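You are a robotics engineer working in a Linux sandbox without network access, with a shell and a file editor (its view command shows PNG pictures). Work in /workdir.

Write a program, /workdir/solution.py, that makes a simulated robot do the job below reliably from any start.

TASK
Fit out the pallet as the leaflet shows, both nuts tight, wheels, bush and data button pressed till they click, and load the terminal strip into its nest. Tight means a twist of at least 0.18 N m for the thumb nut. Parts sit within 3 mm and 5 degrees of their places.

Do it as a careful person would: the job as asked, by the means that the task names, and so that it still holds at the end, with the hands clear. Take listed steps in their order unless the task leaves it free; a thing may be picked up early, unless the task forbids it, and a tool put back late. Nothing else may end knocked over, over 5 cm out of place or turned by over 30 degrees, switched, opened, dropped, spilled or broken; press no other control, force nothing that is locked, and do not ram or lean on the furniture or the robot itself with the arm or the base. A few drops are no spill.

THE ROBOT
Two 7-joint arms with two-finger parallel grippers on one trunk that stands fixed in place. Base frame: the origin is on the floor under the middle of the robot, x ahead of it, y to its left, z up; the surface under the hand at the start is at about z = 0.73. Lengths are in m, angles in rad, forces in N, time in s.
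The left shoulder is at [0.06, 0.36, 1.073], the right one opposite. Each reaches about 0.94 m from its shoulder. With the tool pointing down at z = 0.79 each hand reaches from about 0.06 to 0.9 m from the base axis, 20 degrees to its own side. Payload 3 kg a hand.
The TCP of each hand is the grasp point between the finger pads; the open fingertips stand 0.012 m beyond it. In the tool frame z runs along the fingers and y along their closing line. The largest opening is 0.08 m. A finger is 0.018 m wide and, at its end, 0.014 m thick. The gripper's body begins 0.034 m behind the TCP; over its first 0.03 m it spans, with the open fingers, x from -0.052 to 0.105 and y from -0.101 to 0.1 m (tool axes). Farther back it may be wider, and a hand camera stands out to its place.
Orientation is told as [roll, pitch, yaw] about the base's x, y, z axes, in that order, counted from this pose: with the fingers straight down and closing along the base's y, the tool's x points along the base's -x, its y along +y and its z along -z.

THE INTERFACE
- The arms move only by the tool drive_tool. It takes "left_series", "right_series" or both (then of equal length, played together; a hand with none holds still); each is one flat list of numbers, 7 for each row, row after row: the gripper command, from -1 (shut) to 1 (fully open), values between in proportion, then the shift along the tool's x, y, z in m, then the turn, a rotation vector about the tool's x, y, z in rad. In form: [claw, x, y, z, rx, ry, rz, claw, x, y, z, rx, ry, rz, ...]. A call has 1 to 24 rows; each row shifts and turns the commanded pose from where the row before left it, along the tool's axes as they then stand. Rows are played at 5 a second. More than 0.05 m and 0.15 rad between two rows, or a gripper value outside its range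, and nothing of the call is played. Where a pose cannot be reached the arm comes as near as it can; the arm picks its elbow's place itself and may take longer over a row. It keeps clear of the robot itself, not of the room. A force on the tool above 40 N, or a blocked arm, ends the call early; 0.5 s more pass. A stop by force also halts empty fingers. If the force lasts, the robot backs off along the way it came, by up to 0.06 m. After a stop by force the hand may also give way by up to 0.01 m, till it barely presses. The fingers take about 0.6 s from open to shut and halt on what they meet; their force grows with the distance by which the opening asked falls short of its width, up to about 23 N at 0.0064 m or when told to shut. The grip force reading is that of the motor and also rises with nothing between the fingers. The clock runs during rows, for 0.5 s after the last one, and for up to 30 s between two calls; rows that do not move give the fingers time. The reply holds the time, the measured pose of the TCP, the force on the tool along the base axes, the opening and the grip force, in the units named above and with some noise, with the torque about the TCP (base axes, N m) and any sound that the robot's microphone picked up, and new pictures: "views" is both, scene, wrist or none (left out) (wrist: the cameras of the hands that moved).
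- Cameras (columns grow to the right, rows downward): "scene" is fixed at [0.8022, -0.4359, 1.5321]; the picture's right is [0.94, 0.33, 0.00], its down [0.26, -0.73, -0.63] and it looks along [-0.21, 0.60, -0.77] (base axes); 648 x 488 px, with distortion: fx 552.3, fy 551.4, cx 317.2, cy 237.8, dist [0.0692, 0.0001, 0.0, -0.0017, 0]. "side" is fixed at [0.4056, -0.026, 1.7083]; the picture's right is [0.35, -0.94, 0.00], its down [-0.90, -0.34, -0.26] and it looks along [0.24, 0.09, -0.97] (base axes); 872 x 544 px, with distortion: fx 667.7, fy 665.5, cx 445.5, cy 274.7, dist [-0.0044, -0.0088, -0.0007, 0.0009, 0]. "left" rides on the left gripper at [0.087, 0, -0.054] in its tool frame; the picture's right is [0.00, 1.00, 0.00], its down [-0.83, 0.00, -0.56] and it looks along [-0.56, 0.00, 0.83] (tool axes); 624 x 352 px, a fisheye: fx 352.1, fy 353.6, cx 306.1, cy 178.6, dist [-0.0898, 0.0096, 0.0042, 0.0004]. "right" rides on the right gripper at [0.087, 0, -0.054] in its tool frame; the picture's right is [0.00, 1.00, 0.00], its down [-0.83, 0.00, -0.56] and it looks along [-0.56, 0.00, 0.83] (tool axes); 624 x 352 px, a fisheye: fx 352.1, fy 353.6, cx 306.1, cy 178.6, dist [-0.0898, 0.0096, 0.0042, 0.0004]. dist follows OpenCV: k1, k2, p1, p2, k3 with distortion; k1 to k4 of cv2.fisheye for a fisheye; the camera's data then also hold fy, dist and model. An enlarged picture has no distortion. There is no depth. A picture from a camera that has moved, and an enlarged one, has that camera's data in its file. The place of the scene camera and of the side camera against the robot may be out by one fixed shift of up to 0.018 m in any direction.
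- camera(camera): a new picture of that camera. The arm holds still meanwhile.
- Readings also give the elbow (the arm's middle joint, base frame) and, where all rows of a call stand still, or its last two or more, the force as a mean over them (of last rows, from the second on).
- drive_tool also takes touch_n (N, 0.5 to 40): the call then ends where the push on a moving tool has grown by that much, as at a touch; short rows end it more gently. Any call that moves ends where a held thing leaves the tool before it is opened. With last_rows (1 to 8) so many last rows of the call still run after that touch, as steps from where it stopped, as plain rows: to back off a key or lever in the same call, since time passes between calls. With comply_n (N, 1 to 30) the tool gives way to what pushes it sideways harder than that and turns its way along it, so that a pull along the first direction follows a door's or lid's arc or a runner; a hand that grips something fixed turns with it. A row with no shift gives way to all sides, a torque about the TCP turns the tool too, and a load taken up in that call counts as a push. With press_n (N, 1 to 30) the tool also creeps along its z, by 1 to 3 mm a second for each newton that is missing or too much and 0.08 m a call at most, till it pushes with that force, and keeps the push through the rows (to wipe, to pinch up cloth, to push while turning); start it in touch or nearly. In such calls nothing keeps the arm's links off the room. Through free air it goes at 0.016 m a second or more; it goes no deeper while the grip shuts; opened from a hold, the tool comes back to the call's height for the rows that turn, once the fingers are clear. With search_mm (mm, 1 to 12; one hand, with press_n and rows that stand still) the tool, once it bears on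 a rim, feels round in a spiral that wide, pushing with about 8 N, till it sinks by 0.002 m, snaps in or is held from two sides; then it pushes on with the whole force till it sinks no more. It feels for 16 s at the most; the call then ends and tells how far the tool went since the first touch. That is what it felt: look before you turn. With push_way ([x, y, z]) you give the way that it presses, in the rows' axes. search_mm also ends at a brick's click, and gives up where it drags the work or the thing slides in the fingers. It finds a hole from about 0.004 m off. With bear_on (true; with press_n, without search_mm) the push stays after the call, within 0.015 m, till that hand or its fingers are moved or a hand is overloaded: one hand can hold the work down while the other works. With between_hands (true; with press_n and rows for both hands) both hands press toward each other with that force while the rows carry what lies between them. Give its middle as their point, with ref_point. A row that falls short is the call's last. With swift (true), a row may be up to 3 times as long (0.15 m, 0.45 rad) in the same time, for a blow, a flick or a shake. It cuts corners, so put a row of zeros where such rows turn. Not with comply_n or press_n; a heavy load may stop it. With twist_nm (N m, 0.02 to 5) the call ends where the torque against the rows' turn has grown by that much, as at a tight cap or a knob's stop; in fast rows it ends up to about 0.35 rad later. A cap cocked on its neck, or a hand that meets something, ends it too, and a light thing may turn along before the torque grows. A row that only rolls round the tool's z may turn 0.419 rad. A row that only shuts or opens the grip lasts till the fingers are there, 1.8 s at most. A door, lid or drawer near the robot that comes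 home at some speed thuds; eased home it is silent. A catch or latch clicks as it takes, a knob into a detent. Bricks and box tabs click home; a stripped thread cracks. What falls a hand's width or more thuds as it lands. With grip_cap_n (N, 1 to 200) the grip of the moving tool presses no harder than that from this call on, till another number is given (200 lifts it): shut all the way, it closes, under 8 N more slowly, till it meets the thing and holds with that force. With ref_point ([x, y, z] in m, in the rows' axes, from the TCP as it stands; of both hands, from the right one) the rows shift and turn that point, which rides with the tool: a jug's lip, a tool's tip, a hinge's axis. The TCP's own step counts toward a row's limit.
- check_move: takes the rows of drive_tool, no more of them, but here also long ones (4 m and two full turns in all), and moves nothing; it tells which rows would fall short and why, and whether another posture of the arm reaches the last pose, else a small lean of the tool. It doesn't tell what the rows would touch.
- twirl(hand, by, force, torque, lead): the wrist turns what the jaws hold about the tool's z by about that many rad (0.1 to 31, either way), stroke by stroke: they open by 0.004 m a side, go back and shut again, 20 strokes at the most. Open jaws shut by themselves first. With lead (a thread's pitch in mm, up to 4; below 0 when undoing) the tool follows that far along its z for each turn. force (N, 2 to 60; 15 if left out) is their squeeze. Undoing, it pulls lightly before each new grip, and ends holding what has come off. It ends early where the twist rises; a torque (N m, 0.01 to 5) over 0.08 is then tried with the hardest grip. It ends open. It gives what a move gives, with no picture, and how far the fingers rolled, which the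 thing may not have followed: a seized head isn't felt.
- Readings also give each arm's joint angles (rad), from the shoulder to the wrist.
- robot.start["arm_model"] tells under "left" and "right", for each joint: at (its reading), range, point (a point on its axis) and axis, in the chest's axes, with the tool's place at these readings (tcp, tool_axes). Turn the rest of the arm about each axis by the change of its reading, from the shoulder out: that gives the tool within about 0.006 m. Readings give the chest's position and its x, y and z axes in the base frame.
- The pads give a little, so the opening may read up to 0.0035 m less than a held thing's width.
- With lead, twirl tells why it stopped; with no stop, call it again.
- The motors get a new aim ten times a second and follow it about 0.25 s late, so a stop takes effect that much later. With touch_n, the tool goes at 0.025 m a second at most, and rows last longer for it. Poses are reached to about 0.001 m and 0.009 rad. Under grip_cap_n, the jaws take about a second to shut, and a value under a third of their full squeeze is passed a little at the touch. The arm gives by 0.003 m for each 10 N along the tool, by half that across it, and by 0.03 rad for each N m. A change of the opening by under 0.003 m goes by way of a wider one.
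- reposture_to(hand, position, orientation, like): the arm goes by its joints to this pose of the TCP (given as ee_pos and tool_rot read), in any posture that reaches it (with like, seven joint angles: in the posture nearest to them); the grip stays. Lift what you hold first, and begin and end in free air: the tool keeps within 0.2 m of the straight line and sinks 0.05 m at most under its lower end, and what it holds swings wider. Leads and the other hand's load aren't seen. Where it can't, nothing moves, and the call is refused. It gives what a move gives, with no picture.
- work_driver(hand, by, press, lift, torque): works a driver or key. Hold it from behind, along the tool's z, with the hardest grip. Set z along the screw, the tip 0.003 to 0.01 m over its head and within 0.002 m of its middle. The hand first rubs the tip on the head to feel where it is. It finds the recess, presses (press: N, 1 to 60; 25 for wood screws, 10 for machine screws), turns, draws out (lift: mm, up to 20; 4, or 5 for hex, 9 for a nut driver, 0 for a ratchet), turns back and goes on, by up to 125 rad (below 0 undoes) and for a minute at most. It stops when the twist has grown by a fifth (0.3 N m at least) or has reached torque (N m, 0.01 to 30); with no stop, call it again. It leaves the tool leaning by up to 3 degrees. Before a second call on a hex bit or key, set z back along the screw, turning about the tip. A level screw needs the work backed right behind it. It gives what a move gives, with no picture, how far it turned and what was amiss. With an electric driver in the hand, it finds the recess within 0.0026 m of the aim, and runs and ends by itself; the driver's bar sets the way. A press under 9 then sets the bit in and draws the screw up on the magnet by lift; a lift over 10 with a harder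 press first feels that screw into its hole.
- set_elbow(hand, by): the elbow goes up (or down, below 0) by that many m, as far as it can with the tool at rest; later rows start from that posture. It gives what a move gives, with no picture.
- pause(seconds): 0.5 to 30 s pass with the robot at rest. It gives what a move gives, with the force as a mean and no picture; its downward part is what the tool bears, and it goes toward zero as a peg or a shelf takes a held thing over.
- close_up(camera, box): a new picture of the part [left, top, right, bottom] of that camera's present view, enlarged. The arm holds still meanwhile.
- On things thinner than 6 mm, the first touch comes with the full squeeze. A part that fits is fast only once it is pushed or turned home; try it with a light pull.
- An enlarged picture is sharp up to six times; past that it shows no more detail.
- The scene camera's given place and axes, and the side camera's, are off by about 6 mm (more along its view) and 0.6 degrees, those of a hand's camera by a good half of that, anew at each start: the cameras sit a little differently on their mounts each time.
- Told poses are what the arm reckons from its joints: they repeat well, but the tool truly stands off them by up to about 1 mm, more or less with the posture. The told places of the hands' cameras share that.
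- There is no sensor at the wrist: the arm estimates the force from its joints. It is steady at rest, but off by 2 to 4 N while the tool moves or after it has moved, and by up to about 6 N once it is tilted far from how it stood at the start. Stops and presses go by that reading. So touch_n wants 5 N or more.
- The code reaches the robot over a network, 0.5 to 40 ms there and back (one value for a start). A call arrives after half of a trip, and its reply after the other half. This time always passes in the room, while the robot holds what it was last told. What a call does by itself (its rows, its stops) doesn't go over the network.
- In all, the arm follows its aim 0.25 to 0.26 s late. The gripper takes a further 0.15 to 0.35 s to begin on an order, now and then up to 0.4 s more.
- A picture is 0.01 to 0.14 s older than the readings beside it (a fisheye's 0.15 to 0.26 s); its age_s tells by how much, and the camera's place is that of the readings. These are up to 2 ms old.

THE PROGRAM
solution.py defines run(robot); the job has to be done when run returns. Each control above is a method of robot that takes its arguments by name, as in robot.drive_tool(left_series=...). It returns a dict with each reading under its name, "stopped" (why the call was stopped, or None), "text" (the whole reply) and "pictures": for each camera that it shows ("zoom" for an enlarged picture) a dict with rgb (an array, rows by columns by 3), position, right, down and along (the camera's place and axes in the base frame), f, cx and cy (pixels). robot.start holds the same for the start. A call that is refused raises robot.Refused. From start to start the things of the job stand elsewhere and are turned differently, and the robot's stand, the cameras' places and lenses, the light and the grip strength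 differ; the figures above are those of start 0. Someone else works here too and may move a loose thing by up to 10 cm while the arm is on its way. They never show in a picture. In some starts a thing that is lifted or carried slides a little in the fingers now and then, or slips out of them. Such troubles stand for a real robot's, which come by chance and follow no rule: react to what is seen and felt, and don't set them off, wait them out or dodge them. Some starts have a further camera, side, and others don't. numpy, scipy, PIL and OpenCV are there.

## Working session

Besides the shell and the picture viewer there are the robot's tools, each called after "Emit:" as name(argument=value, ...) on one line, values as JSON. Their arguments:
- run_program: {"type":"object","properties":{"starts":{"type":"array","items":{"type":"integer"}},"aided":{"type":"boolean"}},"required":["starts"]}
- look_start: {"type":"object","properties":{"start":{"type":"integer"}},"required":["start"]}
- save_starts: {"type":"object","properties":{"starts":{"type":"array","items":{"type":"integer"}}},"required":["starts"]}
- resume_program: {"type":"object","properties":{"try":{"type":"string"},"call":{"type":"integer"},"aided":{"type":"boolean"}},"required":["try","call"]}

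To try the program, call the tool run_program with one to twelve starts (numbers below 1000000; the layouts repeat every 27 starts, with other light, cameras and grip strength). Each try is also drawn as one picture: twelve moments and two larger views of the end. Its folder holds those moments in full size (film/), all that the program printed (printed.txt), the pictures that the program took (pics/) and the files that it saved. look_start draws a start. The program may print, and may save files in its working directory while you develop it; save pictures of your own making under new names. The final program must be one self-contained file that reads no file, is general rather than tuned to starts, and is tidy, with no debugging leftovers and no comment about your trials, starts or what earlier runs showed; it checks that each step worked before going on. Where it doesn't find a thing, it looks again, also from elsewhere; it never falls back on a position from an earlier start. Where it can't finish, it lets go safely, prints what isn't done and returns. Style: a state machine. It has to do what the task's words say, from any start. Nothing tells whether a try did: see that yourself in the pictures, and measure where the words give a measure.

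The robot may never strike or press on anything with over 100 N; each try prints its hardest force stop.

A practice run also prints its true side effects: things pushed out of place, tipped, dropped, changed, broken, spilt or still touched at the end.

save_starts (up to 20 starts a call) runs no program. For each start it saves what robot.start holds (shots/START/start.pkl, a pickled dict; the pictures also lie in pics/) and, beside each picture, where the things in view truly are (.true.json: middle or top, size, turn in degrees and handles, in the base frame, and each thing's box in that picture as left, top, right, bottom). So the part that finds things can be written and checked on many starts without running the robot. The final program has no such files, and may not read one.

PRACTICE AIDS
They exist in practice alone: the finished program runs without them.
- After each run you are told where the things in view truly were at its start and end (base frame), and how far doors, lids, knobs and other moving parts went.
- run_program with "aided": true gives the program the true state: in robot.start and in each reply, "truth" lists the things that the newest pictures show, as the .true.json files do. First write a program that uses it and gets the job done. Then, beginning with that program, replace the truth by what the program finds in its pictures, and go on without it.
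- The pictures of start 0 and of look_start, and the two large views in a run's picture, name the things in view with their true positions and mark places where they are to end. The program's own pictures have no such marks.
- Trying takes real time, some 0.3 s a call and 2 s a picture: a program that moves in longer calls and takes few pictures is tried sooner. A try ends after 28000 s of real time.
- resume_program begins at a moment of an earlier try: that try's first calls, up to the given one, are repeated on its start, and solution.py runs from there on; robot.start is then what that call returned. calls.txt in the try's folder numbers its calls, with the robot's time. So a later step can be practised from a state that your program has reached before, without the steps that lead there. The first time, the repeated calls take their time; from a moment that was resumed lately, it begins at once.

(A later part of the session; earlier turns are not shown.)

```bash
cd /workdir; cat > tab.py <<'E'
import json,glob,sys,pickle
import numpy as np
def truth(s):
    out={}
    for c in ['side','scene','left','right']:
        try: d=json.load(open(f'shots/{s}/pics/000_{c}.true.json'))
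        except: continue
        for t in d['things']:
            out.setdefault((t['name'],tuple(t['centre'])),t)
    return list(out.values())
if __name__=='__main__':
  for s in list(range(31))+[54,81,1001,52344,777777]:
    T=truth(s)
    d=pickle.load(open(f'shots/{s}/start.pkl','rb'))
    print('---',s,d['chest position'],d['left_ee_pos'],d['right_ee_pos'],d['pictures']['left']['f'],d['pictures']['right']['f'])
    by={}
    for t in T: by.setdefault(t['name'],[]).append(t)
    for n,l in sorted(by.items()):
        if 'hose' in n: continue
        print('  ',n,' | '.join(f"{t['centre']} y{t['yaw']:.0f}"+(f" T{t['tilt']}" if t['tilt'] else '') for t in l))
E
python3 tab.py
```

```text
--- 0 [-0.0001, -0.0001, 1.073] [0.4649, 0.2597, 1.0434] [0.5462, -0.226, 1.0847] 352.1 352.1
   corner wheel [0.867, 0.344, 0.736] y55 | [0.694, 0.405, 0.736] y-44 | [0.607, 0.403, 0.736] y102 | [0.562, 0.181, 0.742] y148 T33
   data button [0.604, -0.204, 0.75] y3
   index bush [0.622, -0.051, 0.75] y171
   nest block [0.78, 0.215, 0.748] y-90
   pallet kit board [0.7, 0.01, 0.741] y-90
   sensor flag [0.7, -0.13, 0.757] y-90
   steel dowel [0.63, 0.145, 0.758] y-90 | [0.695, 0.145, 0.758] y-90
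   terminal strip [0.77, -0.144, 0.748] y-17
   thumb nut [0.659, -0.153, 0.747] y78 | [0.554, -0.008, 0.738] y100
--- 1 [-0.0001, -0.0001, 1.0731] [0.5949, 0.3642, 1.0575] [0.5802, -0.166, 1.0195] 352.1 352.1
   corner wheel [0.688, 0.41, 0.736] y121 | [0.594, 0.289, 0.746] y-4 | [0.588, 0.423, 0.736] y-40 | [0.598, -0.021, 0.746] y-105
   data button [0.734, -0.074, 0.75] y54
   index bush [0.611, 0.05, 0.75] y-148
   nest block [0.782, 0.377, 0.747] y-74 T7
   pallet kit board [0.7, 0.06, 0.741] y-90
   sensor flag [0.7, -0.08, 0.757] y-90
   steel dowel [0.63, 0.195, 0.758] y-90 | [0.695, 0.195, 0.758] y-90
   terminal strip [0.602, 0.154, 0.748] y-1
   thumb nut [0.698, -0.172, 0.747] y-88 | [0.611, 0.095, 0.747] y-120
--- 2 [-0.0, 0.0002, 1.0731] [0.5582, 0.372, 0.9935] [0.5634, -0.1074, 1.0863] 352.1 352.1
   corner wheel [0.602, 0.176, 0.746] y-2 | [0.632, 0.04, 0.746] y122 | [0.858, 0.358, 0.736] y80 | [0.716, 0.381, 0.746] y60
   data button [0.575, 0.067, 0.75] y98
   index bush [0.703, -0.255, 0.739] y-7 T90
   nest block [0.78, 0.315, 0.748] y-90
   pallet kit board [0.7, 0.11, 0.741] y-90
   pallet plate [0.74, 0.11, 0.763] y-90
   sensor flag [0.7, -0.03, 0.757] y-90
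   steel dowel [0.63, 0.245, 0.758] y-90 | [0.695, 0.245, 0.758] y-90
   terminal strip [0.79, -0.159, 0.748] y130
   thumb nut [0.616, 0.113, 0.747] y8 | [0.624, -0.157, 0.747] y41
--- 3 [-0.0, -0.0, 1.0731] [0.463, 0.3023, 1.065] [0.5497, -0.1286, 1.002] 352.1 352.1
   corner wheel [0.701, 0.407, 0.736] y-126 | [0.807, 0.431, 0.736] y-109 | [0.6, 0.193, 0.736] y31 | [0.596, 0.331, 0.736] y-162
   data button [0.749, -0.268, 0.74] y115
   index bush [0.668, -0.003, 0.75] y-107
   nest block [0.812, 0.244, 0.748] y100
   pallet kit board [0.75, 0.06, 0.741] y-90
   pallet plate [0.79, 0.06, 0.763] y-90
   sensor flag [0.75, -0.08, 0.757] y-90
   steel dowel [0.68, 0.195, 0.758] y-90 | [0.745, 0.195, 0.758] y-90
   terminal strip [0.826, -0.183, 0.748] y-111
   thumb nut [0.638, 0.101, 0.747] y84 | [0.874, -0.292, 0.738] y-113
--- 4 [-0.0001, -0.0, 1.073] [0.5665, 0.2039, 1.0819] [0.5338, -0.2078, 1.0198] 352.1 352.1
   corner wheel [0.679, 0.333, 0.746] y98 | [0.674, 0.379, 0.742] y146 T31 | [0.694, 0.101, 0.746] y179 | [0.653, 0.149, 0.736] y178
   data button [0.755, -0.277, 0.74] y116
   index bush [0.656, -0.062, 0.74] y80
   nest block [0.82, 0.296, 0.748] y98
   pallet kit board [0.8, 0.06, 0.741] y-90
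   sensor flag [0.8, -0.08, 0.757] y-90
   steel dowel [0.73, 0.195, 0.758] y-90 | [0.795, 0.195, 0.758] y-90
   terminal strip [0.866, -0.148, 0.748] y144
   thumb nut [0.85, -0.232, 0.747] y-142 | [0.703, -0.205, 0.747] y-142
--- 5 [0.0001, -0.0001, 1.073] [0.5321, 0.1863, 1.0185] [0.5319, -0.2657, 0.9904] 352.1 352.1
   corner wheel [0.667, 0.275, 0.746] y-115 | [0.638, 0.087, 0.746] y-75 | [0.688, 0.142, 0.746] y-35 | [0.714, 0.235, 0.746] y6
   data button [0.708, -0.199, 0.75] y19
   index bush [0.816, -0.231, 0.75] y64
   nest block [0.812, 0.377, 0.747] y137 T7
   pallet kit board [0.75, 0.06, 0.741] y-90
   sensor flag [0.75, -0.08, 0.757] y-90
   steel dowel [0.68, 0.195, 0.758] y-90 | [0.745, 0.195, 0.758] y-90
   terminal strip [0.821, -0.296, 0.738] y10
   thumb nut [0.622, -0.215, 0.747] y179 | [0.593, -0.02, 0.738] y-174
--- 6 [0.0001, 0.0, 1.0729] [0.5215, 0.4163, 1.0579] [0.5596, -0.0963, 1.0877] 352.1 352.1
   corner wheel [0.6, 0.363, 0.746] y-104 | [0.674, 0.337, 0.746] y-156 | [0.551, 0.438, 0.736] y-89 | [0.543, 0.347, 0.736] y173
   data button [0.658, -0.179, 0.74] y106
   index bush [0.771, -0.049, 0.75] y113
   nest block [0.78, 0.365, 0.748] y-90
   pallet kit board [0.7, 0.16, 0.741] y-90
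   sensor flag [0.7, 0.02, 0.757] y-90
   steel dowel [0.63, 0.295, 0.758] y-90 | [0.695, 0.295, 0.758] y-90
   terminal strip [0.803, -0.11, 0.748] y24
   thumb nut [0.614, 0.189, 0.747] y-140 | [0.619, -0.012, 0.747] y-34
--- 7 [-0.0001, -0.0, 1.0731] [0.5694, 0.3311, 1.058] [0.4885, -0.2214, 1.0873] 352.1 352.1
   corner wheel [0.622, 0.07, 0.746] y-43 | [0.564, 0.376, 0.742] y-112 T32 | [0.595, 0.19, 0.746] y39 | [0.689, 0.441, 0.736] y-41
   data button [0.637, 0.021, 0.75] y-152
   index bush [0.761, -0.249, 0.75] y13
   nest block [0.78, 0.265, 0.748] y-90
   pallet kit board [0.7, 0.06, 0.741] y-90
   sensor flag [0.7, -0.08, 0.757] y-90
   steel dowel [0.63, 0.195, 0.758] y-90 | [0.695, 0.195, 0.758] y-90
   terminal strip [0.617, -0.076, 0.748] y-123
   thumb nut [0.625, -0.294, 0.738] y-150 | [0.596, 0.12, 0.747] y16
--- 8 [-0.0002, 0.0001, 1.0731] [0.5048, 0.255, 1.0512] [0.4871, -0.1999, 1.0037] 352.1 352.1
   corner wheel [0.639, 0.118, 0.746] y10 | [0.628, 0.186, 0.746] y93 | [0.611, 0.246, 0.741] y78 T30 | [0.851, 0.207, 0.746] y126
   data button [0.682, 0.003, 0.75] y44
   index bush [0.609, -0.022, 0.74] y160
   nest block [0.836, 0.336, 0.746] y-75 T6
   pallet kit board [0.75, 0.01, 0.741] y-90
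   pallet plate [0.79, 0.01, 0.763] y-90
   sensor flag [0.75, -0.13, 0.757] y-90
   steel dowel [0.68, 0.145, 0.758] y-90 | [0.745, 0.145, 0.758] y-90
   terminal strip [0.699, -0.31, 0.746] y142 T13
   thumb nut [0.778, -0.16, 0.747] y-90 | [0.809, -0.309, 0.742] y-51 T60
--- 9 [-0.0001, -0.0, 1.0729] [0.4965, 0.2799, 1.0366] [0.5984, -0.2553, 1.0841] 352.1 352.1
   corner wheel [0.694, 0.427, 0.742] y-8 T37 | [0.623, 0.185, 0.746] y162 | [0.763, 0.495, 0.736] y-142 | [0.617, 0.476, 0.736] y-88
   data button [0.669, -0.023, 0.75] y-107
   index bush [0.704, -0.235, 0.74] y-27
   nest block [0.885, 0.383, 0.747] y-1 T7
   pallet kit board [0.75, 0.11, 0.741] y-90
   sensor flag [0.75, -0.03, 0.757] y-90
   steel dowel [0.68, 0.245, 0.758] y-90 | [0.745, 0.245, 0.758] y-90
   terminal strip [0.625, 0.097, 0.748] y-178
   thumb nut [0.635, -0.178, 0.747] y29 | [0.828, -0.064, 0.747] y-4
--- 10 [-0.0001, 0.0, 1.073] [0.5118, 0.2138, 1.0062] [0.5011, -0.311, 1.0896] 352.1 352.1
   corner wheel [0.653, 0.232, 0.746] y-173 | [0.641, 0.182, 0.746] y-117 | [0.58, 0.239, 0.746] y115 | [0.6, 0.055, 0.746] y118
   data button [0.772, -0.322, 0.74] y180
   index bush [0.59, -0.026, 0.75] y-77
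   nest block [0.8, 0.285, 0.748] y175
   pallet kit board [0.7, 0.01, 0.741] y-90
   pallet plate [0.74, 0.01, 0.763] y-90
   sensor flag [0.7, -0.13, 0.757] y-90
   steel dowel [0.63, 0.145, 0.758] y-90 | [0.695, 0.145, 0.758] y-90
   terminal strip [0.674, -0.333, 0.738] y-175
   thumb nut [0.586, -0.256, 0.747] y-127 | [0.797, -0.156, 0.747] y-91
--- 11 [0.0, -0.0, 1.0729] [0.5577, 0.2736, 1.0479] [0.5986, -0.2398, 1.08] 352.1 352.1
   corner wheel [0.689, 0.229, 0.746] y129 | [0.806, 0.377, 0.736] y-161 | [0.695, 0.28, 0.746] y-90 | [0.695, 0.364, 0.736] y18
   data button [0.761, -0.195, 0.75] y54
   index bush [0.614, 0.064, 0.75] y-64
   nest block [0.78, 0.215, 0.748] y-90
   pallet kit board [0.7, 0.01, 0.741] y-90
   sensor flag [0.7, -0.13, 0.757] y-90
   steel dowel [0.63, 0.145, 0.758] y-90 | [0.695, 0.145, 0.758] y-90
   terminal strip [0.626, -0.214, 0.748] y-99
   thumb nut [0.635, -0.337, 0.738] y144 | [0.559, -0.053, 0.739] y-23 T17
--- 12 [-0.0001, 0.0001, 1.0731] [0.6164, 0.2194, 1.0863] [0.5281, -0.3269, 1.0238] 352.1 352.1
   corner wheel [0.573, 0.27, 0.746] y171 | [0.646, 0.048, 0.746] y163 | [0.673, 0.404, 0.736] y-2 | [0.733, 0.389, 0.736] y-135
   data button [0.766, -0.141, 0.75] y-9
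   index bush [0.625, -0.267, 0.75] y-16
   nest block [0.78, 0.215, 0.748] y-90
   pallet plate [0.74, 0.01, 0.763] y-90
   sensor flag [0.7, -0.13, 0.757] y-90
   steel dowel [0.63, 0.145, 0.758] y-90 | [0.695, 0.145, 0.758] y-90
   terminal strip [0.81, -0.251, 0.748] y-9
   thumb nut [0.555, -0.19, 0.738] y97 | [0.561, -0.132, 0.741] y-100 T52
--- 13 [-0.0001, 0.0, 1.073] [0.5665, 0.2089, 1.0246] [0.6475, -0.258, 0.9899] 352.1 352.1
   corner wheel [0.624, 0.248, 0.746] y-142 | [0.576, 0.025, 0.746] y-29 | [0.693, 0.237, 0.746] y116 | [0.637, 0.149, 0.746] y130
   data button [0.547, -0.147, 0.74] y-20
   index bush [0.782, -0.268, 0.74] y47
   nest block [0.799, 0.374, 0.748] y71 T7
   pallet kit board [0.7, 0.06, 0.741] y-90
   sensor flag [0.7, -0.08, 0.757] y-90
   steel dowel [0.63, 0.195, 0.758] y-90 | [0.695, 0.195, 0.758] y-90
   terminal strip [0.827, -0.195, 0.748] y174
   thumb nut [0.663, -0.229, 0.747] y-120 | [0.561, -0.046, 0.739] y179 T20
--- 14 [-0.0, 0.0, 1.0728] [0.6476, 0.1997, 1.0201] [0.5348, -0.2868, 0.9988] 352.1 352.1
   corner wheel [0.653, 0.391, 0.736] y58 | [0.585, 0.162, 0.746] y70 | [0.7, 0.312, 0.746] y149 | [0.69, 0.181, 0.746] y-90
   data button [0.594, -0.129, 0.75] y-169
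   index bush [0.841, -0.236, 0.74] y61
   nest block [0.78, 0.215, 0.748] y-90
   pallet kit board [0.7, 0.01, 0.741] y-90
   pallet plate [0.74, 0.01, 0.763] y-90
   sensor flag [0.7, -0.13, 0.757] y-90
   steel dowel [0.63, 0.145, 0.758] y-90 | [0.695, 0.145, 0.758] y-90
   terminal strip [0.573, 0.034, 0.748] y61
   thumb nut [0.617, -0.278, 0.747] y78 | [0.691, -0.221, 0.747] y-164
--- 15 [0.0, -0.0, 1.0731] [0.4745, 0.2189, 1.0816] [0.515, -0.1362, 0.9826] 352.1 352.1
   corner wheel [0.65, 0.343, 0.746] y-24 | [0.727, 0.321, 0.746] y-171 | [0.597, 0.334, 0.736] y-88 | [0.632, 0.213, 0.746] y-133
   data button [0.683, -0.227, 0.75] y80
   index bush [0.799, -0.226, 0.75] y-93
   nest block [0.83, 0.265, 0.748] y-90
   pallet kit board [0.75, 0.06, 0.741] y-90
   pallet plate [0.79, 0.06, 0.763] y-90
   sensor flag [0.75, -0.08, 0.757] y-90
   steel dowel [0.68, 0.195, 0.758] y-90 | [0.745, 0.195, 0.758] y-90
   terminal strip [0.825, -0.095, 0.748] y122
   thumb nut [0.627, 0.098, 0.747] y89 | [0.602, -0.163, 0.738] y151
--- 16 [0.0001, -0.0001, 1.0729] [0.5191, 0.2745, 1.0808] [0.5825, -0.1483, 1.0602] 352.1 352.1
   corner wheel [0.613, 0.262, 0.742] y-52 T37 | [0.731, 0.405, 0.736] y65 | [0.604, 0.339, 0.736] y-31 | [0.683, 0.473, 0.736] y169
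   data button [0.594, -0.192, 0.74] y-85
   index bush [0.873, -0.219, 0.75] y126
   nest block [0.83, 0.265, 0.748] y-90
   pallet kit board [0.75, 0.06, 0.741] y-90
   pallet plate [0.79, 0.06, 0.763] y-90
   sensor flag [0.75, -0.08, 0.757] y-90
   steel dowel [0.68, 0.195, 0.758] y-90 | [0.745, 0.195, 0.758] y-90
   terminal strip [0.724, -0.28, 0.738] y-2
   thumb nut [0.64, -0.089, 0.747] y101 | [0.612, 0.108, 0.742] y56 T55
--- 17 [-0.0, 0.0001, 1.0731] [0.5869, 0.3256, 1.0] [0.5084, -0.1633, 1.0282] 352.1 352.1
   corner wheel [0.884, 0.335, 0.736] y-126 | [0.733, 0.409, 0.736] y169 | [0.799, 0.202, 0.746] y-12 | [0.668, 0.384, 0.736] y162
   data button [0.783, -0.177, 0.75] y-109
   index bush [0.73, -0.181, 0.75] y-100
   nest block [0.608, 0.015, 0.748] y-74
   pallet kit board [0.7, 0.01, 0.741] y-90
   pallet plate [0.74, 0.01, 0.763] y-90
   sensor flag [0.7, -0.13, 0.757] y-90
   steel dowel [0.63, 0.145, 0.758] y-90 | [0.695, 0.145, 0.758] y-90
   terminal strip [0.579, -0.288, 0.748] y-173
   thumb nut [0.572, -0.14, 0.747] y164 | [0.572, -0.205, 0.747] y-149
--- 18 [0.0, 0.0001, 1.073] [0.6094, 0.3138, 0.9906] [0.5949, -0.1714, 1.0202] 352.1 352.1
   corner wheel [0.621, 0.145, 0.746] y110 | [0.728, 0.374, 0.736] y142 | [0.672, 0.109, 0.746] y-119 | [0.63, 0.205, 0.746] y-103
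   data button [0.651, 0.053, 0.75] y-142
   index bush [0.676, -0.053, 0.75] y116
   nest block [0.85, 0.316, 0.748] y7
   pallet kit board [0.75, 0.01, 0.741] y-90
   pallet plate [0.79, 0.01, 0.763] y-90
   sensor flag [0.75, -0.13, 0.757] y-90
   steel dowel [0.68, 0.145, 0.758] y-90 | [0.745, 0.145, 0.758] y-90
   terminal strip [0.763, -0.336, 0.738] y-173
   thumb nut [0.787, -0.279, 0.747] y-71 | [0.708, -0.226, 0.747] y-99
--- 19 [-0.0002, -0.0001, 1.0731] [0.6089, 0.3318, 1.0894] [0.5671, -0.1423, 1.0388] 352.1 352.1
   corner wheel [0.652, 0.456, 0.746] y76 | [0.583, 0.18, 0.746] y-175 | [0.732, 0.343, 0.746] y112 | [0.617, 0.122, 0.746] y91
   data button [0.731, 0.002, 0.75] y155
   index bush [0.584, -0.057, 0.75] y27
   nest block [0.807, 0.451, 0.748] y4
   pallet plate [0.74, 0.16, 0.763] y-90
   sensor flag [0.7, 0.02, 0.757] y-90
   steel dowel [0.63, 0.295, 0.758] y-90 | [0.695, 0.295, 0.758] y-90
   terminal strip [0.58, 0.013, 0.748] y89
   thumb nut [0.676, -0.107, 0.747] y-178 | [0.611, 0.232, 0.747] y-18
--- 20 [0.0002, 0.0, 1.0731] [0.5141, 0.233, 1.0382] [0.5525, -0.2297, 1.0618] 352.1 352.1
   corner wheel [0.903, 0.364, 0.736] y-173 | [0.657, 0.098, 0.746] y170 | [0.632, 0.183, 0.746] y66 | [0.684, 0.044, 0.746] y-169
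   data button [0.602, -0.227, 0.74] y151
   index bush [0.673, -0.349, 0.739] y152 T90
   nest block [0.83, 0.215, 0.748] y-90
   pallet kit board [0.75, 0.01, 0.741] y-90
   sensor flag [0.75, -0.13, 0.757] y-90
   steel dowel [0.68, 0.145, 0.758] y-90 | [0.745, 0.145, 0.758] y-90
   terminal strip [0.781, -0.308, 0.747] y-41 T13
   thumb nut [0.594, 0.074, 0.738] y58 | [0.769, -0.181, 0.747] y47
--- 21 [-0.0002, 0.0001, 1.0732] [0.4493, 0.293, 1.0444] [0.5509, -0.1125, 1.0319] 352.1 352.1
   corner wheel [0.726, 0.348, 0.746] y108 | [0.645, 0.476, 0.736] y94 | [0.745, 0.479, 0.736] y-135 | [0.594, 0.298, 0.736] y-5
   data button [0.795, -0.248, 0.74] y-150
   index bush [0.699, 0.038, 0.75] y-125
   nest block [0.843, 0.367, 0.748] y-90
   pallet kit board [0.75, 0.11, 0.741] y-90
   sensor flag [0.75, -0.03, 0.757] y-90
   steel dowel [0.68, 0.245, 0.758] y-90 | [0.745, 0.245, 0.758] y-90
   terminal strip [0.655, -0.186, 0.748] y-57
   thumb nut [0.64, 0.118, 0.747] y28 | [0.666, -0.02, 0.747] y-36
--- 22 [0.0001, 0.0001, 1.0731] [0.5958, 0.3098, 1.0789] [0.5967, -0.1246, 1.0569] 352.1 352.1
   corner wheel [0.628, 0.451, 0.736] y61 | [0.688, 0.439, 0.736] y49 | [0.746, 0.254, 0.746] y177 | [0.611, -0.036, 0.742] y-12 T32
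   data button [0.592, -0.156, 0.74] y-123
   index bush [0.596, -0.115, 0.739] y-90 T90
   nest block [0.83, 0.265, 0.748] y-90
   pallet kit board [0.75, 0.06, 0.741] y-90
   pallet plate [0.79, 0.06, 0.763] y-90
   sensor flag [0.75, -0.08, 0.757] y-90
   steel dowel [0.68, 0.195, 0.758] y-90 | [0.745, 0.195, 0.758] y-90
   terminal strip [0.656, -0.303, 0.738] y118
   thumb nut [0.597, 0.148, 0.738] y-129 | [0.792, -0.248, 0.747] y-10
--- 23 [0.0, -0.0002, 1.073] [0.5448, 0.1641, 1.0421] [0.5477, -0.3274, 1.0332] 352.1 352.1
   corner wheel [0.656, 0.115, 0.736] y-45 | [0.655, 0.066, 0.736] y-154 | [0.783, 0.327, 0.742] y169 T39 | [0.648, 0.219, 0.736] y-161
   data button [0.648, -0.259, 0.742] y-102 T90
   index bush [0.86, -0.099, 0.75] y-19
   nest block [0.88, 0.215, 0.748] y-90
   pallet kit board [0.8, 0.01, 0.741] y-90
   sensor flag [0.8, -0.13, 0.757] y-90
   steel dowel [0.73, 0.145, 0.758] y-90 | [0.795, 0.145, 0.758] y-90
   terminal strip [0.709, -0.003, 0.748] y38
   thumb nut [0.653, -0.209, 0.738] y-165 | [0.645, -0.126, 0.738] y63
--- 24 [-0.0001, 0.0001, 1.0732] [0.4612, 0.294, 0.9992] [0.5555, -0.1773, 1.0463] 352.1 352.1
   corner wheel [0.563, 0.401, 0.742] y23 T36 | [0.635, 0.51, 0.736] y-131 | [0.562, 0.226, 0.742] y46 T33 | [0.584, 0.315, 0.746] y-18
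   data button [0.772, -0.16, 0.75] y170
   index bush [0.772, -0.043, 0.75] y-125
   nest block [0.732, 0.357, 0.748] y135
   pallet kit board [0.7, 0.11, 0.741] y-90
   sensor flag [0.7, -0.03, 0.757] y-90
   steel dowel [0.63, 0.245, 0.758] y-90 | [0.695, 0.245, 0.758] y-90
   terminal strip [0.626, 0.118, 0.748] y118
   thumb nut [0.667, -0.114, 0.747] y154 | [0.839, -0.148, 0.741] y102 T54
--- 25 [0.0, -0.0, 1.0729] [0.5585, 0.3562, 1.0349] [0.6463, -0.1483, 1.0527] 352.1 352.1
   corner wheel [0.688, 0.185, 0.746] y124 | [0.643, 0.273, 0.746] y65 | [0.594, 0.142, 0.736] y117 | [0.734, 0.285, 0.746] y-45
   data button [0.595, -0.106, 0.74] y102
   index bush [0.684, -0.123, 0.75] y75
   nest block [0.83, 0.315, 0.748] y-90
   pallet kit board [0.75, 0.11, 0.741] y-90
   sensor flag [0.75, -0.03, 0.757] y-90
   steel dowel [0.68, 0.245, 0.758] y-90 | [0.745, 0.245, 0.758] y-90
   terminal strip [0.644, -0.227, 0.738] y162
   thumb nut [0.787, -0.002, 0.747] y-160 | [0.609, 0.005, 0.739] y-72 T19
--- 26 [-0.0002, -0.0001, 1.073] [0.4934, 0.2664, 1.0475] [0.6588, -0.1188, 1.0009] 352.1 352.1
   corner wheel [0.805, 0.522, 0.736] y163 | [0.597, 0.24, 0.746] y24 | [0.636, 0.459, 0.746] y38 | [0.867, 0.443, 0.736] y111
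   data button [0.656, -0.127, 0.75] y-79
   index bush [0.655, -0.189, 0.74] y171
   nest block [0.78, 0.365, 0.748] y-90
   pallet plate [0.74, 0.16, 0.763] y-90
   sensor flag [0.7, 0.02, 0.757] y-90
   steel dowel [0.63, 0.295, 0.758] y-90 | [0.695, 0.295, 0.758] y-90
   terminal strip [0.571, 0.003, 0.748] y64
   thumb nut [0.57, -0.078, 0.747] y-42 | [0.758, -0.004, 0.747] y-10
--- 27 [-0.0001, -0.0001, 1.0729] [0.5474, 0.272, 1.0148] [0.6019, -0.253, 1.0674] 352.1 352.1
   corner wheel [0.867, 0.344, 0.736] y55 | [0.694, 0.405, 0.736] y-44 | [0.607, 0.403, 0.736] y102 | [0.562, 0.181, 0.742] y148 T33
   data button [0.604, -0.204, 0.75] y3
   index bush [0.622, -0.051, 0.75] y171
   nest block [0.78, 0.215, 0.748] y-90
   pallet kit board [0.7, 0.01, 0.741] y-90
   sensor flag [0.7, -0.13, 0.757] y-90
   steel dowel [0.63, 0.145, 0.758] y-90 | [0.695, 0.145, 0.758] y-90
   terminal strip [0.77, -0.144, 0.748] y-17
   thumb nut [0.659, -0.153, 0.747] y78 | [0.554, -0.008, 0.738] y100
--- 28 [0.0001, -0.0, 1.0728] [0.6149, 0.2551, 1.0195] [0.5742, -0.182, 1.081] 352.1 352.1
   corner wheel [0.688, 0.41, 0.736] y121 | [0.594, 0.289, 0.746] y-4 | [0.588, 0.423, 0.736] y-40 | [0.598, -0.021, 0.746] y-105
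   data button [0.734, -0.074, 0.75] y54
   index bush [0.611, 0.05, 0.75] y-148
   nest block [0.782, 0.377, 0.747] y-74 T7
   pallet kit board [0.7, 0.06, 0.741] y-90
   pallet plate [0.74, 0.06, 0.763] y-90
   sensor flag [0.7, -0.08, 0.757] y-90
   steel dowel [0.63, 0.195, 0.758] y-90 | [0.695, 0.195, 0.758] y-90
   terminal strip [0.602, 0.154, 0.748] y-1
   thumb nut [0.698, -0.172, 0.747] y-88 | [0.611, 0.095, 0.747] y-120
--- 29 [0.0002, -0.0001, 1.0732] [0.5436, 0.3963, 1.0488] [0.6285, -0.1858, 1.0754] 352.1 352.1
   corner wheel [0.602, 0.176, 0.746] y-2 | [0.632, 0.04, 0.746] y122 | [0.858, 0.358, 0.736] y80 | [0.716, 0.381, 0.746] y60
   data button [0.575, 0.067, 0.75] y98
   index bush [0.703, -0.255, 0.739] y-7 T90
   nest block [0.78, 0.315, 0.748] y-90
   sensor flag [0.7, -0.03, 0.757] y-90
   steel dowel [0.63, 0.245, 0.758] y-90 | [0.695, 0.245, 0.758] y-90
   terminal strip [0.79, -0.159, 0.748] y130
   thumb nut [0.616, 0.113, 0.747] y8 | [0.624, -0.157, 0.747] y41
--- 30 [-0.0001, -0.0002, 1.0731] [0.5818, 0.3653, 1.0176] [0.6608, -0.1845, 0.9954] 352.1 352.1
   corner wheel [0.701, 0.407, 0.736] y-126 | [0.807, 0.431, 0.736] y-109 | [0.6, 0.193, 0.736] y31 | [0.596, 0.331, 0.736] y-162
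   data button [0.749, -0.268, 0.74] y115
   index bush [0.668, -0.003, 0.75] y-107
   nest block [0.812, 0.244, 0.748] y100
   pallet kit board [0.75, 0.06, 0.741] y-90
   sensor flag [0.75, -0.08, 0.757] y-90
   steel dowel [0.68, 0.195, 0.758] y-90 | [0.745, 0.195, 0.758] y-90
   terminal strip [0.826, -0.183, 0.748] y-111
   thumb nut [0.638, 0.101, 0.747] y84 | [0.874, -0.292, 0.738] y-113
--- 54 [-0.0, 0.0001, 1.073] [0.6193, 0.2068, 1.0735] [0.5521, -0.2795, 1.0519] 352.1 352.1
   corner wheel [0.867, 0.344, 0.736] y55 | [0.694, 0.405, 0.736] y-44 | [0.607, 0.403, 0.736] y102 | [0.562, 0.181, 0.742] y148 T33
   data button [0.604, -0.204, 0.75] y3
   index bush [0.622, -0.051, 0.75] y171
   nest block [0.78, 0.215, 0.748] y-90
   pallet plate [0.74, 0.01, 0.763] y-90
   sensor flag [0.7, -0.13, 0.757] y-90
   steel dowel [0.63, 0.145, 0.758] y-90 | [0.695, 0.145, 0.758] y-90
   terminal strip [0.77, -0.144, 0.748] y-17
   thumb nut [0.659, -0.153, 0.747] y78 | [0.554, -0.008, 0.738] y100
--- 81 [0.0001, 0.0001, 1.073] [0.4758, 0.2039, 1.0586] [0.5998, -0.2088, 1.0754] 352.1 352.1
   corner wheel [0.867, 0.344, 0.736] y55 | [0.694, 0.405, 0.736] y-44 | [0.607, 0.403, 0.736] y102 | [0.562, 0.181, 0.742] y148 T33
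   data button [0.604, -0.204, 0.75] y3
   index bush [0.622, -0.051, 0.75] y171
   nest block [0.78, 0.215, 0.748] y-90
   pallet plate [0.74, 0.01, 0.763] y-90
   sensor flag [0.7, -0.13, 0.757] y-90
   steel dowel [0.63, 0.145, 0.758] y-90 | [0.695, 0.145, 0.758] y-90
   terminal strip [0.77, -0.144, 0.748] y-17
   thumb nut [0.659, -0.153, 0.747] y78 | [0.554, -0.008, 0.738] y100
--- 1001 [0.0, -0.0, 1.073] [0.5463, 0.3462, 1.0309] [0.6177, -0.2196, 1.0779] 352.1 352.1
   corner wheel [0.602, 0.176, 0.746] y-2 | [0.632, 0.04, 0.746] y122 | [0.858, 0.358, 0.736] y80 | [0.716, 0.381, 0.746] y60
   data button [0.575, 0.067, 0.75] y98
   index bush [0.703, -0.255, 0.739] y-7 T90
   nest block [0.78, 0.315, 0.748] y-90
   pallet kit board [0.7, 0.11, 0.741] y-90
   sensor flag [0.7, -0.03, 0.757] y-90
   steel dowel [0.63, 0.245, 0.758] y-90 | [0.695, 0.245, 0.758] y-90
   terminal strip [0.79, -0.159, 0.748] y130
   thumb nut [0.616, 0.113, 0.747] y8 | [0.624, -0.157, 0.747] y41
--- 52344 [0.0, 0.0, 1.0732] [0.4718, 0.2675, 1.0767] [0.5824, -0.2714, 1.0048] 352.1 352.1
   corner wheel [0.621, 0.145, 0.746] y110 | [0.728, 0.374, 0.736] y142 | [0.672, 0.109, 0.746] y-119 | [0.63, 0.205, 0.746] y-103
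   data button [0.651, 0.053, 0.75] y-142
   index bush [0.676, -0.053, 0.75] y116
   nest block [0.85, 0.316, 0.748] y7
   pallet kit board [0.75, 0.01, 0.741] y-90
   sensor flag [0.75, -0.13, 0.757] y-90
   steel dowel [0.68, 0.145, 0.758] y-90 | [0.745, 0.145, 0.758] y-90
   terminal strip [0.763, -0.336, 0.738] y-173
   thumb nut [0.787, -0.279, 0.747] y-71 | [0.708, -0.226, 0.747] y-99
--- 777777 [0.0003, 0.0001, 1.073] [0.5999, 0.3353, 1.0172] [0.5156, -0.1704, 1.0341] 352.1 352.1
   corner wheel [0.65, 0.343, 0.746] y-24 | [0.727, 0.321, 0.746] y-171 | [0.597, 0.334, 0.736] y-88 | [0.632, 0.213, 0.746] y-133
   data button [0.683, -0.227, 0.75] y80
   index bush [0.799, -0.226, 0.75] y-93
   nest block [0.83, 0.265, 0.748] y-90
   pallet kit board [0.75, 0.06, 0.741] y-90
   pallet plate [0.79, 0.06, 0.763] y-90
   sensor flag [0.75, -0.08, 0.757] y-90
   steel dowel [0.68, 0.195, 0.758] y-90 | [0.745, 0.195, 0.758] y-90
   terminal strip [0.825, -0.095, 0.748] y122
   thumb nut [0.627, 0.098, 0.747] y89 | [0.602, -0.163, 0.738] y151
```

```bash
cd /workdir; cat > lib0.py <<'E'
import numpy as np, cv2, pickle
from scipy.spatial.transform import Rotation as Rot
R0=np.diag([-1.,1,-1])
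def rpy2R(rpy): return Rot.from_euler('xyz',rpy).as_matrix()@R0
class Bot:
    def __init__(s,robot):
        s.r=robot; s.last=robot.start; s.cmd={}; s.grip={}
        for h in ('left','right'):
            s.sync(h); s.grip[h]=s.last[h+'_opening']/0.04-1
    def pose(s,h): return np.array(s.last[h+'_ee_pos']),rpy2R(s.last[h+'_tool_rot'])
    def sync(s,h): s.cmd[h]=s.pose(h)
    def rows(s,h,p,R,step=0.045,g=None):
        p0,Ra=s.pose(h); p=np.array(p,float)
        rv=Rot.from_matrix(Ra.T@R).as_rotvec()
        n=int(max(1,np.ceil(np.linalg.norm(p-p0)/step),np.ceil(np.linalg.norm(rv)/0.14)))
        if g is not None: s.grip[h]=g
        out=[]
        for i in range(n):
            Ri=Ra@Rot.from_rotvec(rv*i/n).as_matrix()
            out.append([float(np.clip(s.grip[h],-1,1)),*(Ri.T@(p-p0)/n),*(rv/n)])
        return out
    def go(s,h,p,rpy=(0,0,0),step=0.045,g=None,**kw):
        R=rpy2R(rpy) if np.ndim(rpy)==1 else rpy
        rows=s.rows(h,p,R,step,g)
        for i in range(0,len(rows),24):
            s.last=s.r.drive_tool(**{h+'_series':[float(x) for r in rows[i:i+24] for x in r]},**kw)
            if s.last['stopped']: print('stopped',s.last['stopped']); break
        return s.last
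E
cat > solution.py <<'E'
import sys; sys.path.insert(0,'/workdir')
from lib0 import *
import os
def run(robot):
    print(os.getcwd(), os.listdir('.'))
    b=Bot(robot)
    b.go('right',[0.45,-0.4,1.05])
    r=b.go('left',[0.72,0.03,1.0],(0,-0.35,0))
    print(r['text'])
    r=robot.camera(camera='left'); print(r['text'])
    for bx in [[156,0,468,176],[156,176,468,352]]:
        r=robot.close_up(camera='left',box=bx); print(r['text']); print({k:(v if k!='rgb' else v.shape) for k,v in r['pictures']['zoom'].items()})
    for bx in [[400,0,600,150],[540,0,760,150],[400,80,600,230],[520,100,720,230]]:
        r=robot.close_up(camera='side',box=bx); print({k:(v if k!='rgb' else v.shape) for k,v in r['pictures']['zoom'].items()})
    r=b.go('left',[0.70,0.01,0.87],(0,0,0))
    r=robot.camera(camera='left')
    r=robot.close_up(camera='left',box=[156,80,468,300])
E
```

```text
(no output)
```

Emit:
run_program(starts=[0])

```text
start 0: the program ran to its end; ended at 5 s after 12 calls; force stops 0; side effects: none; picture: runs/004_start0/film.png
truly, at the start (base frame, m): steel dowel middle [0.63, 0.145, 0.758], turned -90.0 degrees; steel dowel middle [0.695, 0.145, 0.758], turned -90.0 degrees; nest block middle [0.78, 0.215, 0.748], turned -90.0 degrees; sensor flag middle [0.7, -0.13, 0.757], turned -90.0 degrees; terminal strip middle [0.77, -0.144, 0.748], turned -17.0 degrees; corner wheel middle [0.867, 0.344, 0.736], turned 55.0 degrees; corner wheel middle [0.694, 0.405, 0.736], turned -44.0 degrees; corner wheel middle [0.607, 0.403, 0.736], turned 102.0 degrees; corner wheel middle [0.562, 0.181, 0.742], turned 148.0 degrees; thumb nut middle [0.659, -0.153, 0.747], turned 78.0 degrees; thumb nut middle [0.554, -0.008, 0.738], turned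 100.0 degrees; index bush middle [0.622, -0.051, 0.75], turned 171.0 degrees; data button middle [0.604, -0.204, 0.75], turned 3.0 degrees; blue hose plug middle [0.682, -0.424, 0.747], turned -112.0 degrees; red hose plug middle [0.727, -0.424, 0.747], turned -112.0 degrees; pallet kit board middle [0.7, 0.01, 0.741], turned -90.0 degrees
truly, at the end (base frame, m): steel dowel middle [0.63, 0.145, 0.758], turned -90.0 degrees; steel dowel middle [0.695, 0.145, 0.758], turned -90.0 degrees; nest block middle [0.78, 0.215, 0.748], turned -90.0 degrees; sensor flag middle [0.7, -0.13, 0.757], turned -90.0 degrees; terminal strip middle [0.77, -0.144, 0.748], turned -17.0 degrees; corner wheel middle [0.867, 0.344, 0.736], turned 55.0 degrees; corner wheel middle [0.694, 0.405, 0.736], turned -44.0 degrees; corner wheel middle [0.607, 0.403, 0.736], turned 102.0 degrees; corner wheel middle [0.562, 0.181, 0.742], turned 148.0 degrees; thumb nut middle [0.659, -0.153, 0.747], turned 78.0 degrees; thumb nut middle [0.554, -0.008, 0.738], turned 100.0 degrees; index bush middle [0.622, -0.051, 0.75], turned 171.0 degrees; data button middle [0.604, -0.204, 0.75], turned 3.0 degrees; pallet plate middle [0.74, 0.01, 0.763], turned -90.0 degrees; pallet kit board middle [0.7, 0.01, 0.741], turned -90.0 degrees; pallet leaflet middle [0.934, 0.01, 0.863], turned -90.0 degrees
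 ['.link', 'solution.py', 'printed.txt', 'pics']
time_s: 3.8
left_ee_pos: [0.7198, 0.0295, 1.0004]
left_tool_rot: [0.002, -0.347, 0.0]
left_wrist_force: [-0.3, 0.6, 0.6]
left_ft_torque: [0.06, -0.07, 0.0]
left_opening: 0.08
left_finger_force: 0.0
left_joint angles: [0.305, 0.515, 0.215, 1.63, -0.4, 0.73, 0.738]
left_elbow: [0.27, 0.275, 1.3079]
right_ee_pos: [0.4499, -0.4003, 1.0503]
right_tool_rot: [0.0, 0.0, -0.002]
right_wrist_force: [-0.8, -1.0, 0.2]
right_ft_torque: [0.16, -0.07, 0.26]
right_opening: 0.08
right_finger_force: 0.1
right_joint angles: [0.017, -0.457, -0.115, 2.59, -0.059, 1.007, -0.054]
right_elbow: [-0.0059, -0.371, 1.3931]
left joints allow a turn about the tool's z of: [4.712, -1.92]
chest position: [-0.0, -0.0003, 1.073]
chest axes: [[1.0, -0.0002, -0.0001], [0.0002, 1.0, 0.0001], [0.0001, -0.0001, 1.0]]
taken
1.59 times; it has an f, cx and cy of its own
{'position': array([0.6201, 0.0297, 1.0205]), 'right': array([4.0e-04, 1.0e+00, 1.6e-03]), 'down': array([ 0.5857, -0.0015,  0.8105]), 'along': array([ 8.105e-01,  5.000e-04, -5.857e-01]), 'f': 560.5, 'cx': 297.3, 'cy': 493.1, 'age_s': 0.169, 'rgb': (624, 624, 3)}
1.61 times; it has an f, cx and cy of its own
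{'position': array([0.62  , 0.0297, 1.0203]), 'right': array([3.0e-04, 1.0e+00, 2.3e-03]), 'down': array([ 0.5856, -0.002 ,  0.8106]), 'along': array([ 0.8106,  0.001 , -0.5856]), 'f': 565.4, 'cx': 297.2, 'cy': 140.0, 'age_s': 0.175, 'rgb': (624, 624, 3)}
{'position': array([ 0.4056, -0.026 ,  1.7083]), 'right': array([ 0.3542, -0.9352,  0.    ]), 'down': array([-0.903 , -0.342 , -0.2601]), 'along': array([ 0.2432,  0.0921, -0.9656]), 'f': 2416.1, 'cx': 239.1, 'cy': 997.4, 'age_s': 0.059, 'rgb': (545, 872, 3)}
{'position': array([ 0.4056, -0.026 ,  1.7083]), 'right': array([ 0.3542, -0.9352,  0.    ]), 'down': array([-0.903 , -0.342 , -0.2601]), 'along': array([ 0.2432,  0.0921, -0.9656]), 'f': 2412.2, 'cx': -303.3, 'cy': 996.7, 'age_s': 0.099, 'rgb': (545, 872, 3)}
{'position': array([ 0.4056, -0.026 ,  1.7083]), 'right': array([ 0.3542, -0.9352,  0.    ]), 'down': array([-0.903 , -0.342 , -0.2601]), 'along': array([ 0.2432,  0.0921, -0.9656]), 'f': 2417.5, 'cx': 238.9, 'cy': 707.2, 'age_s': 0.052, 'rgb': (545, 872, 3)}
{'position': array([ 0.4056, -0.026 ,  1.7083]), 'right': array([ 0.3542, -0.9352,  0.    ]), 'down': array([-0.903 , -0.342 , -0.2601]), 'along': array([ 0.2432,  0.0921, -0.9656]), 'f': 2788.2, 'cx': -292.6, 'cy': 731.7, 'age_s': 0.082, 'rgb': (545, 872, 3)}
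```

```bash
cd /workdir; ls -R runs/004_start0; cat runs/004_start0/calls.txt
```

```text
runs/004_start0:
calls.txt
film
film.png
pics
printed.txt
solution.py

runs/004_start0/film:
00_0s.png
01_0s.png
02_0s.png
03_5s.png
04_5s.png
05_5s.png
06_5s.png
07_5s.png
08_5s.png
09_5s.png
10_5s.png
11_5s.png

runs/004_start0/pics:
000_left.json
000_left.png
000_right.json
000_right.png
000_scene.json
000_scene.png
000_side.json
000_side.png
003_left.json
003_left.png
004_zoom.json
004_zoom.png
005_zoom.json
005_zoom.png
006_zoom.json
006_zoom.png
007_zoom.json
007_zoom.png
008_zoom.json
008_zoom.png
009_zoom.json
009_zoom.png
012_left.json
012_left.png
013_zoom.json
013_zoom.png
1 1.6 s drive_tool
2 3.8 s drive_tool
3 3.8 s camera
4 3.8 s close_up
5 3.9 s close_up
6 3.9 s close_up
7 3.9 s close_up
8 4.0 s close_up
9 4.0 s close_up
10 5.3 s drive_tool
11 5.3 s camera
12 5.3 s close_up
```

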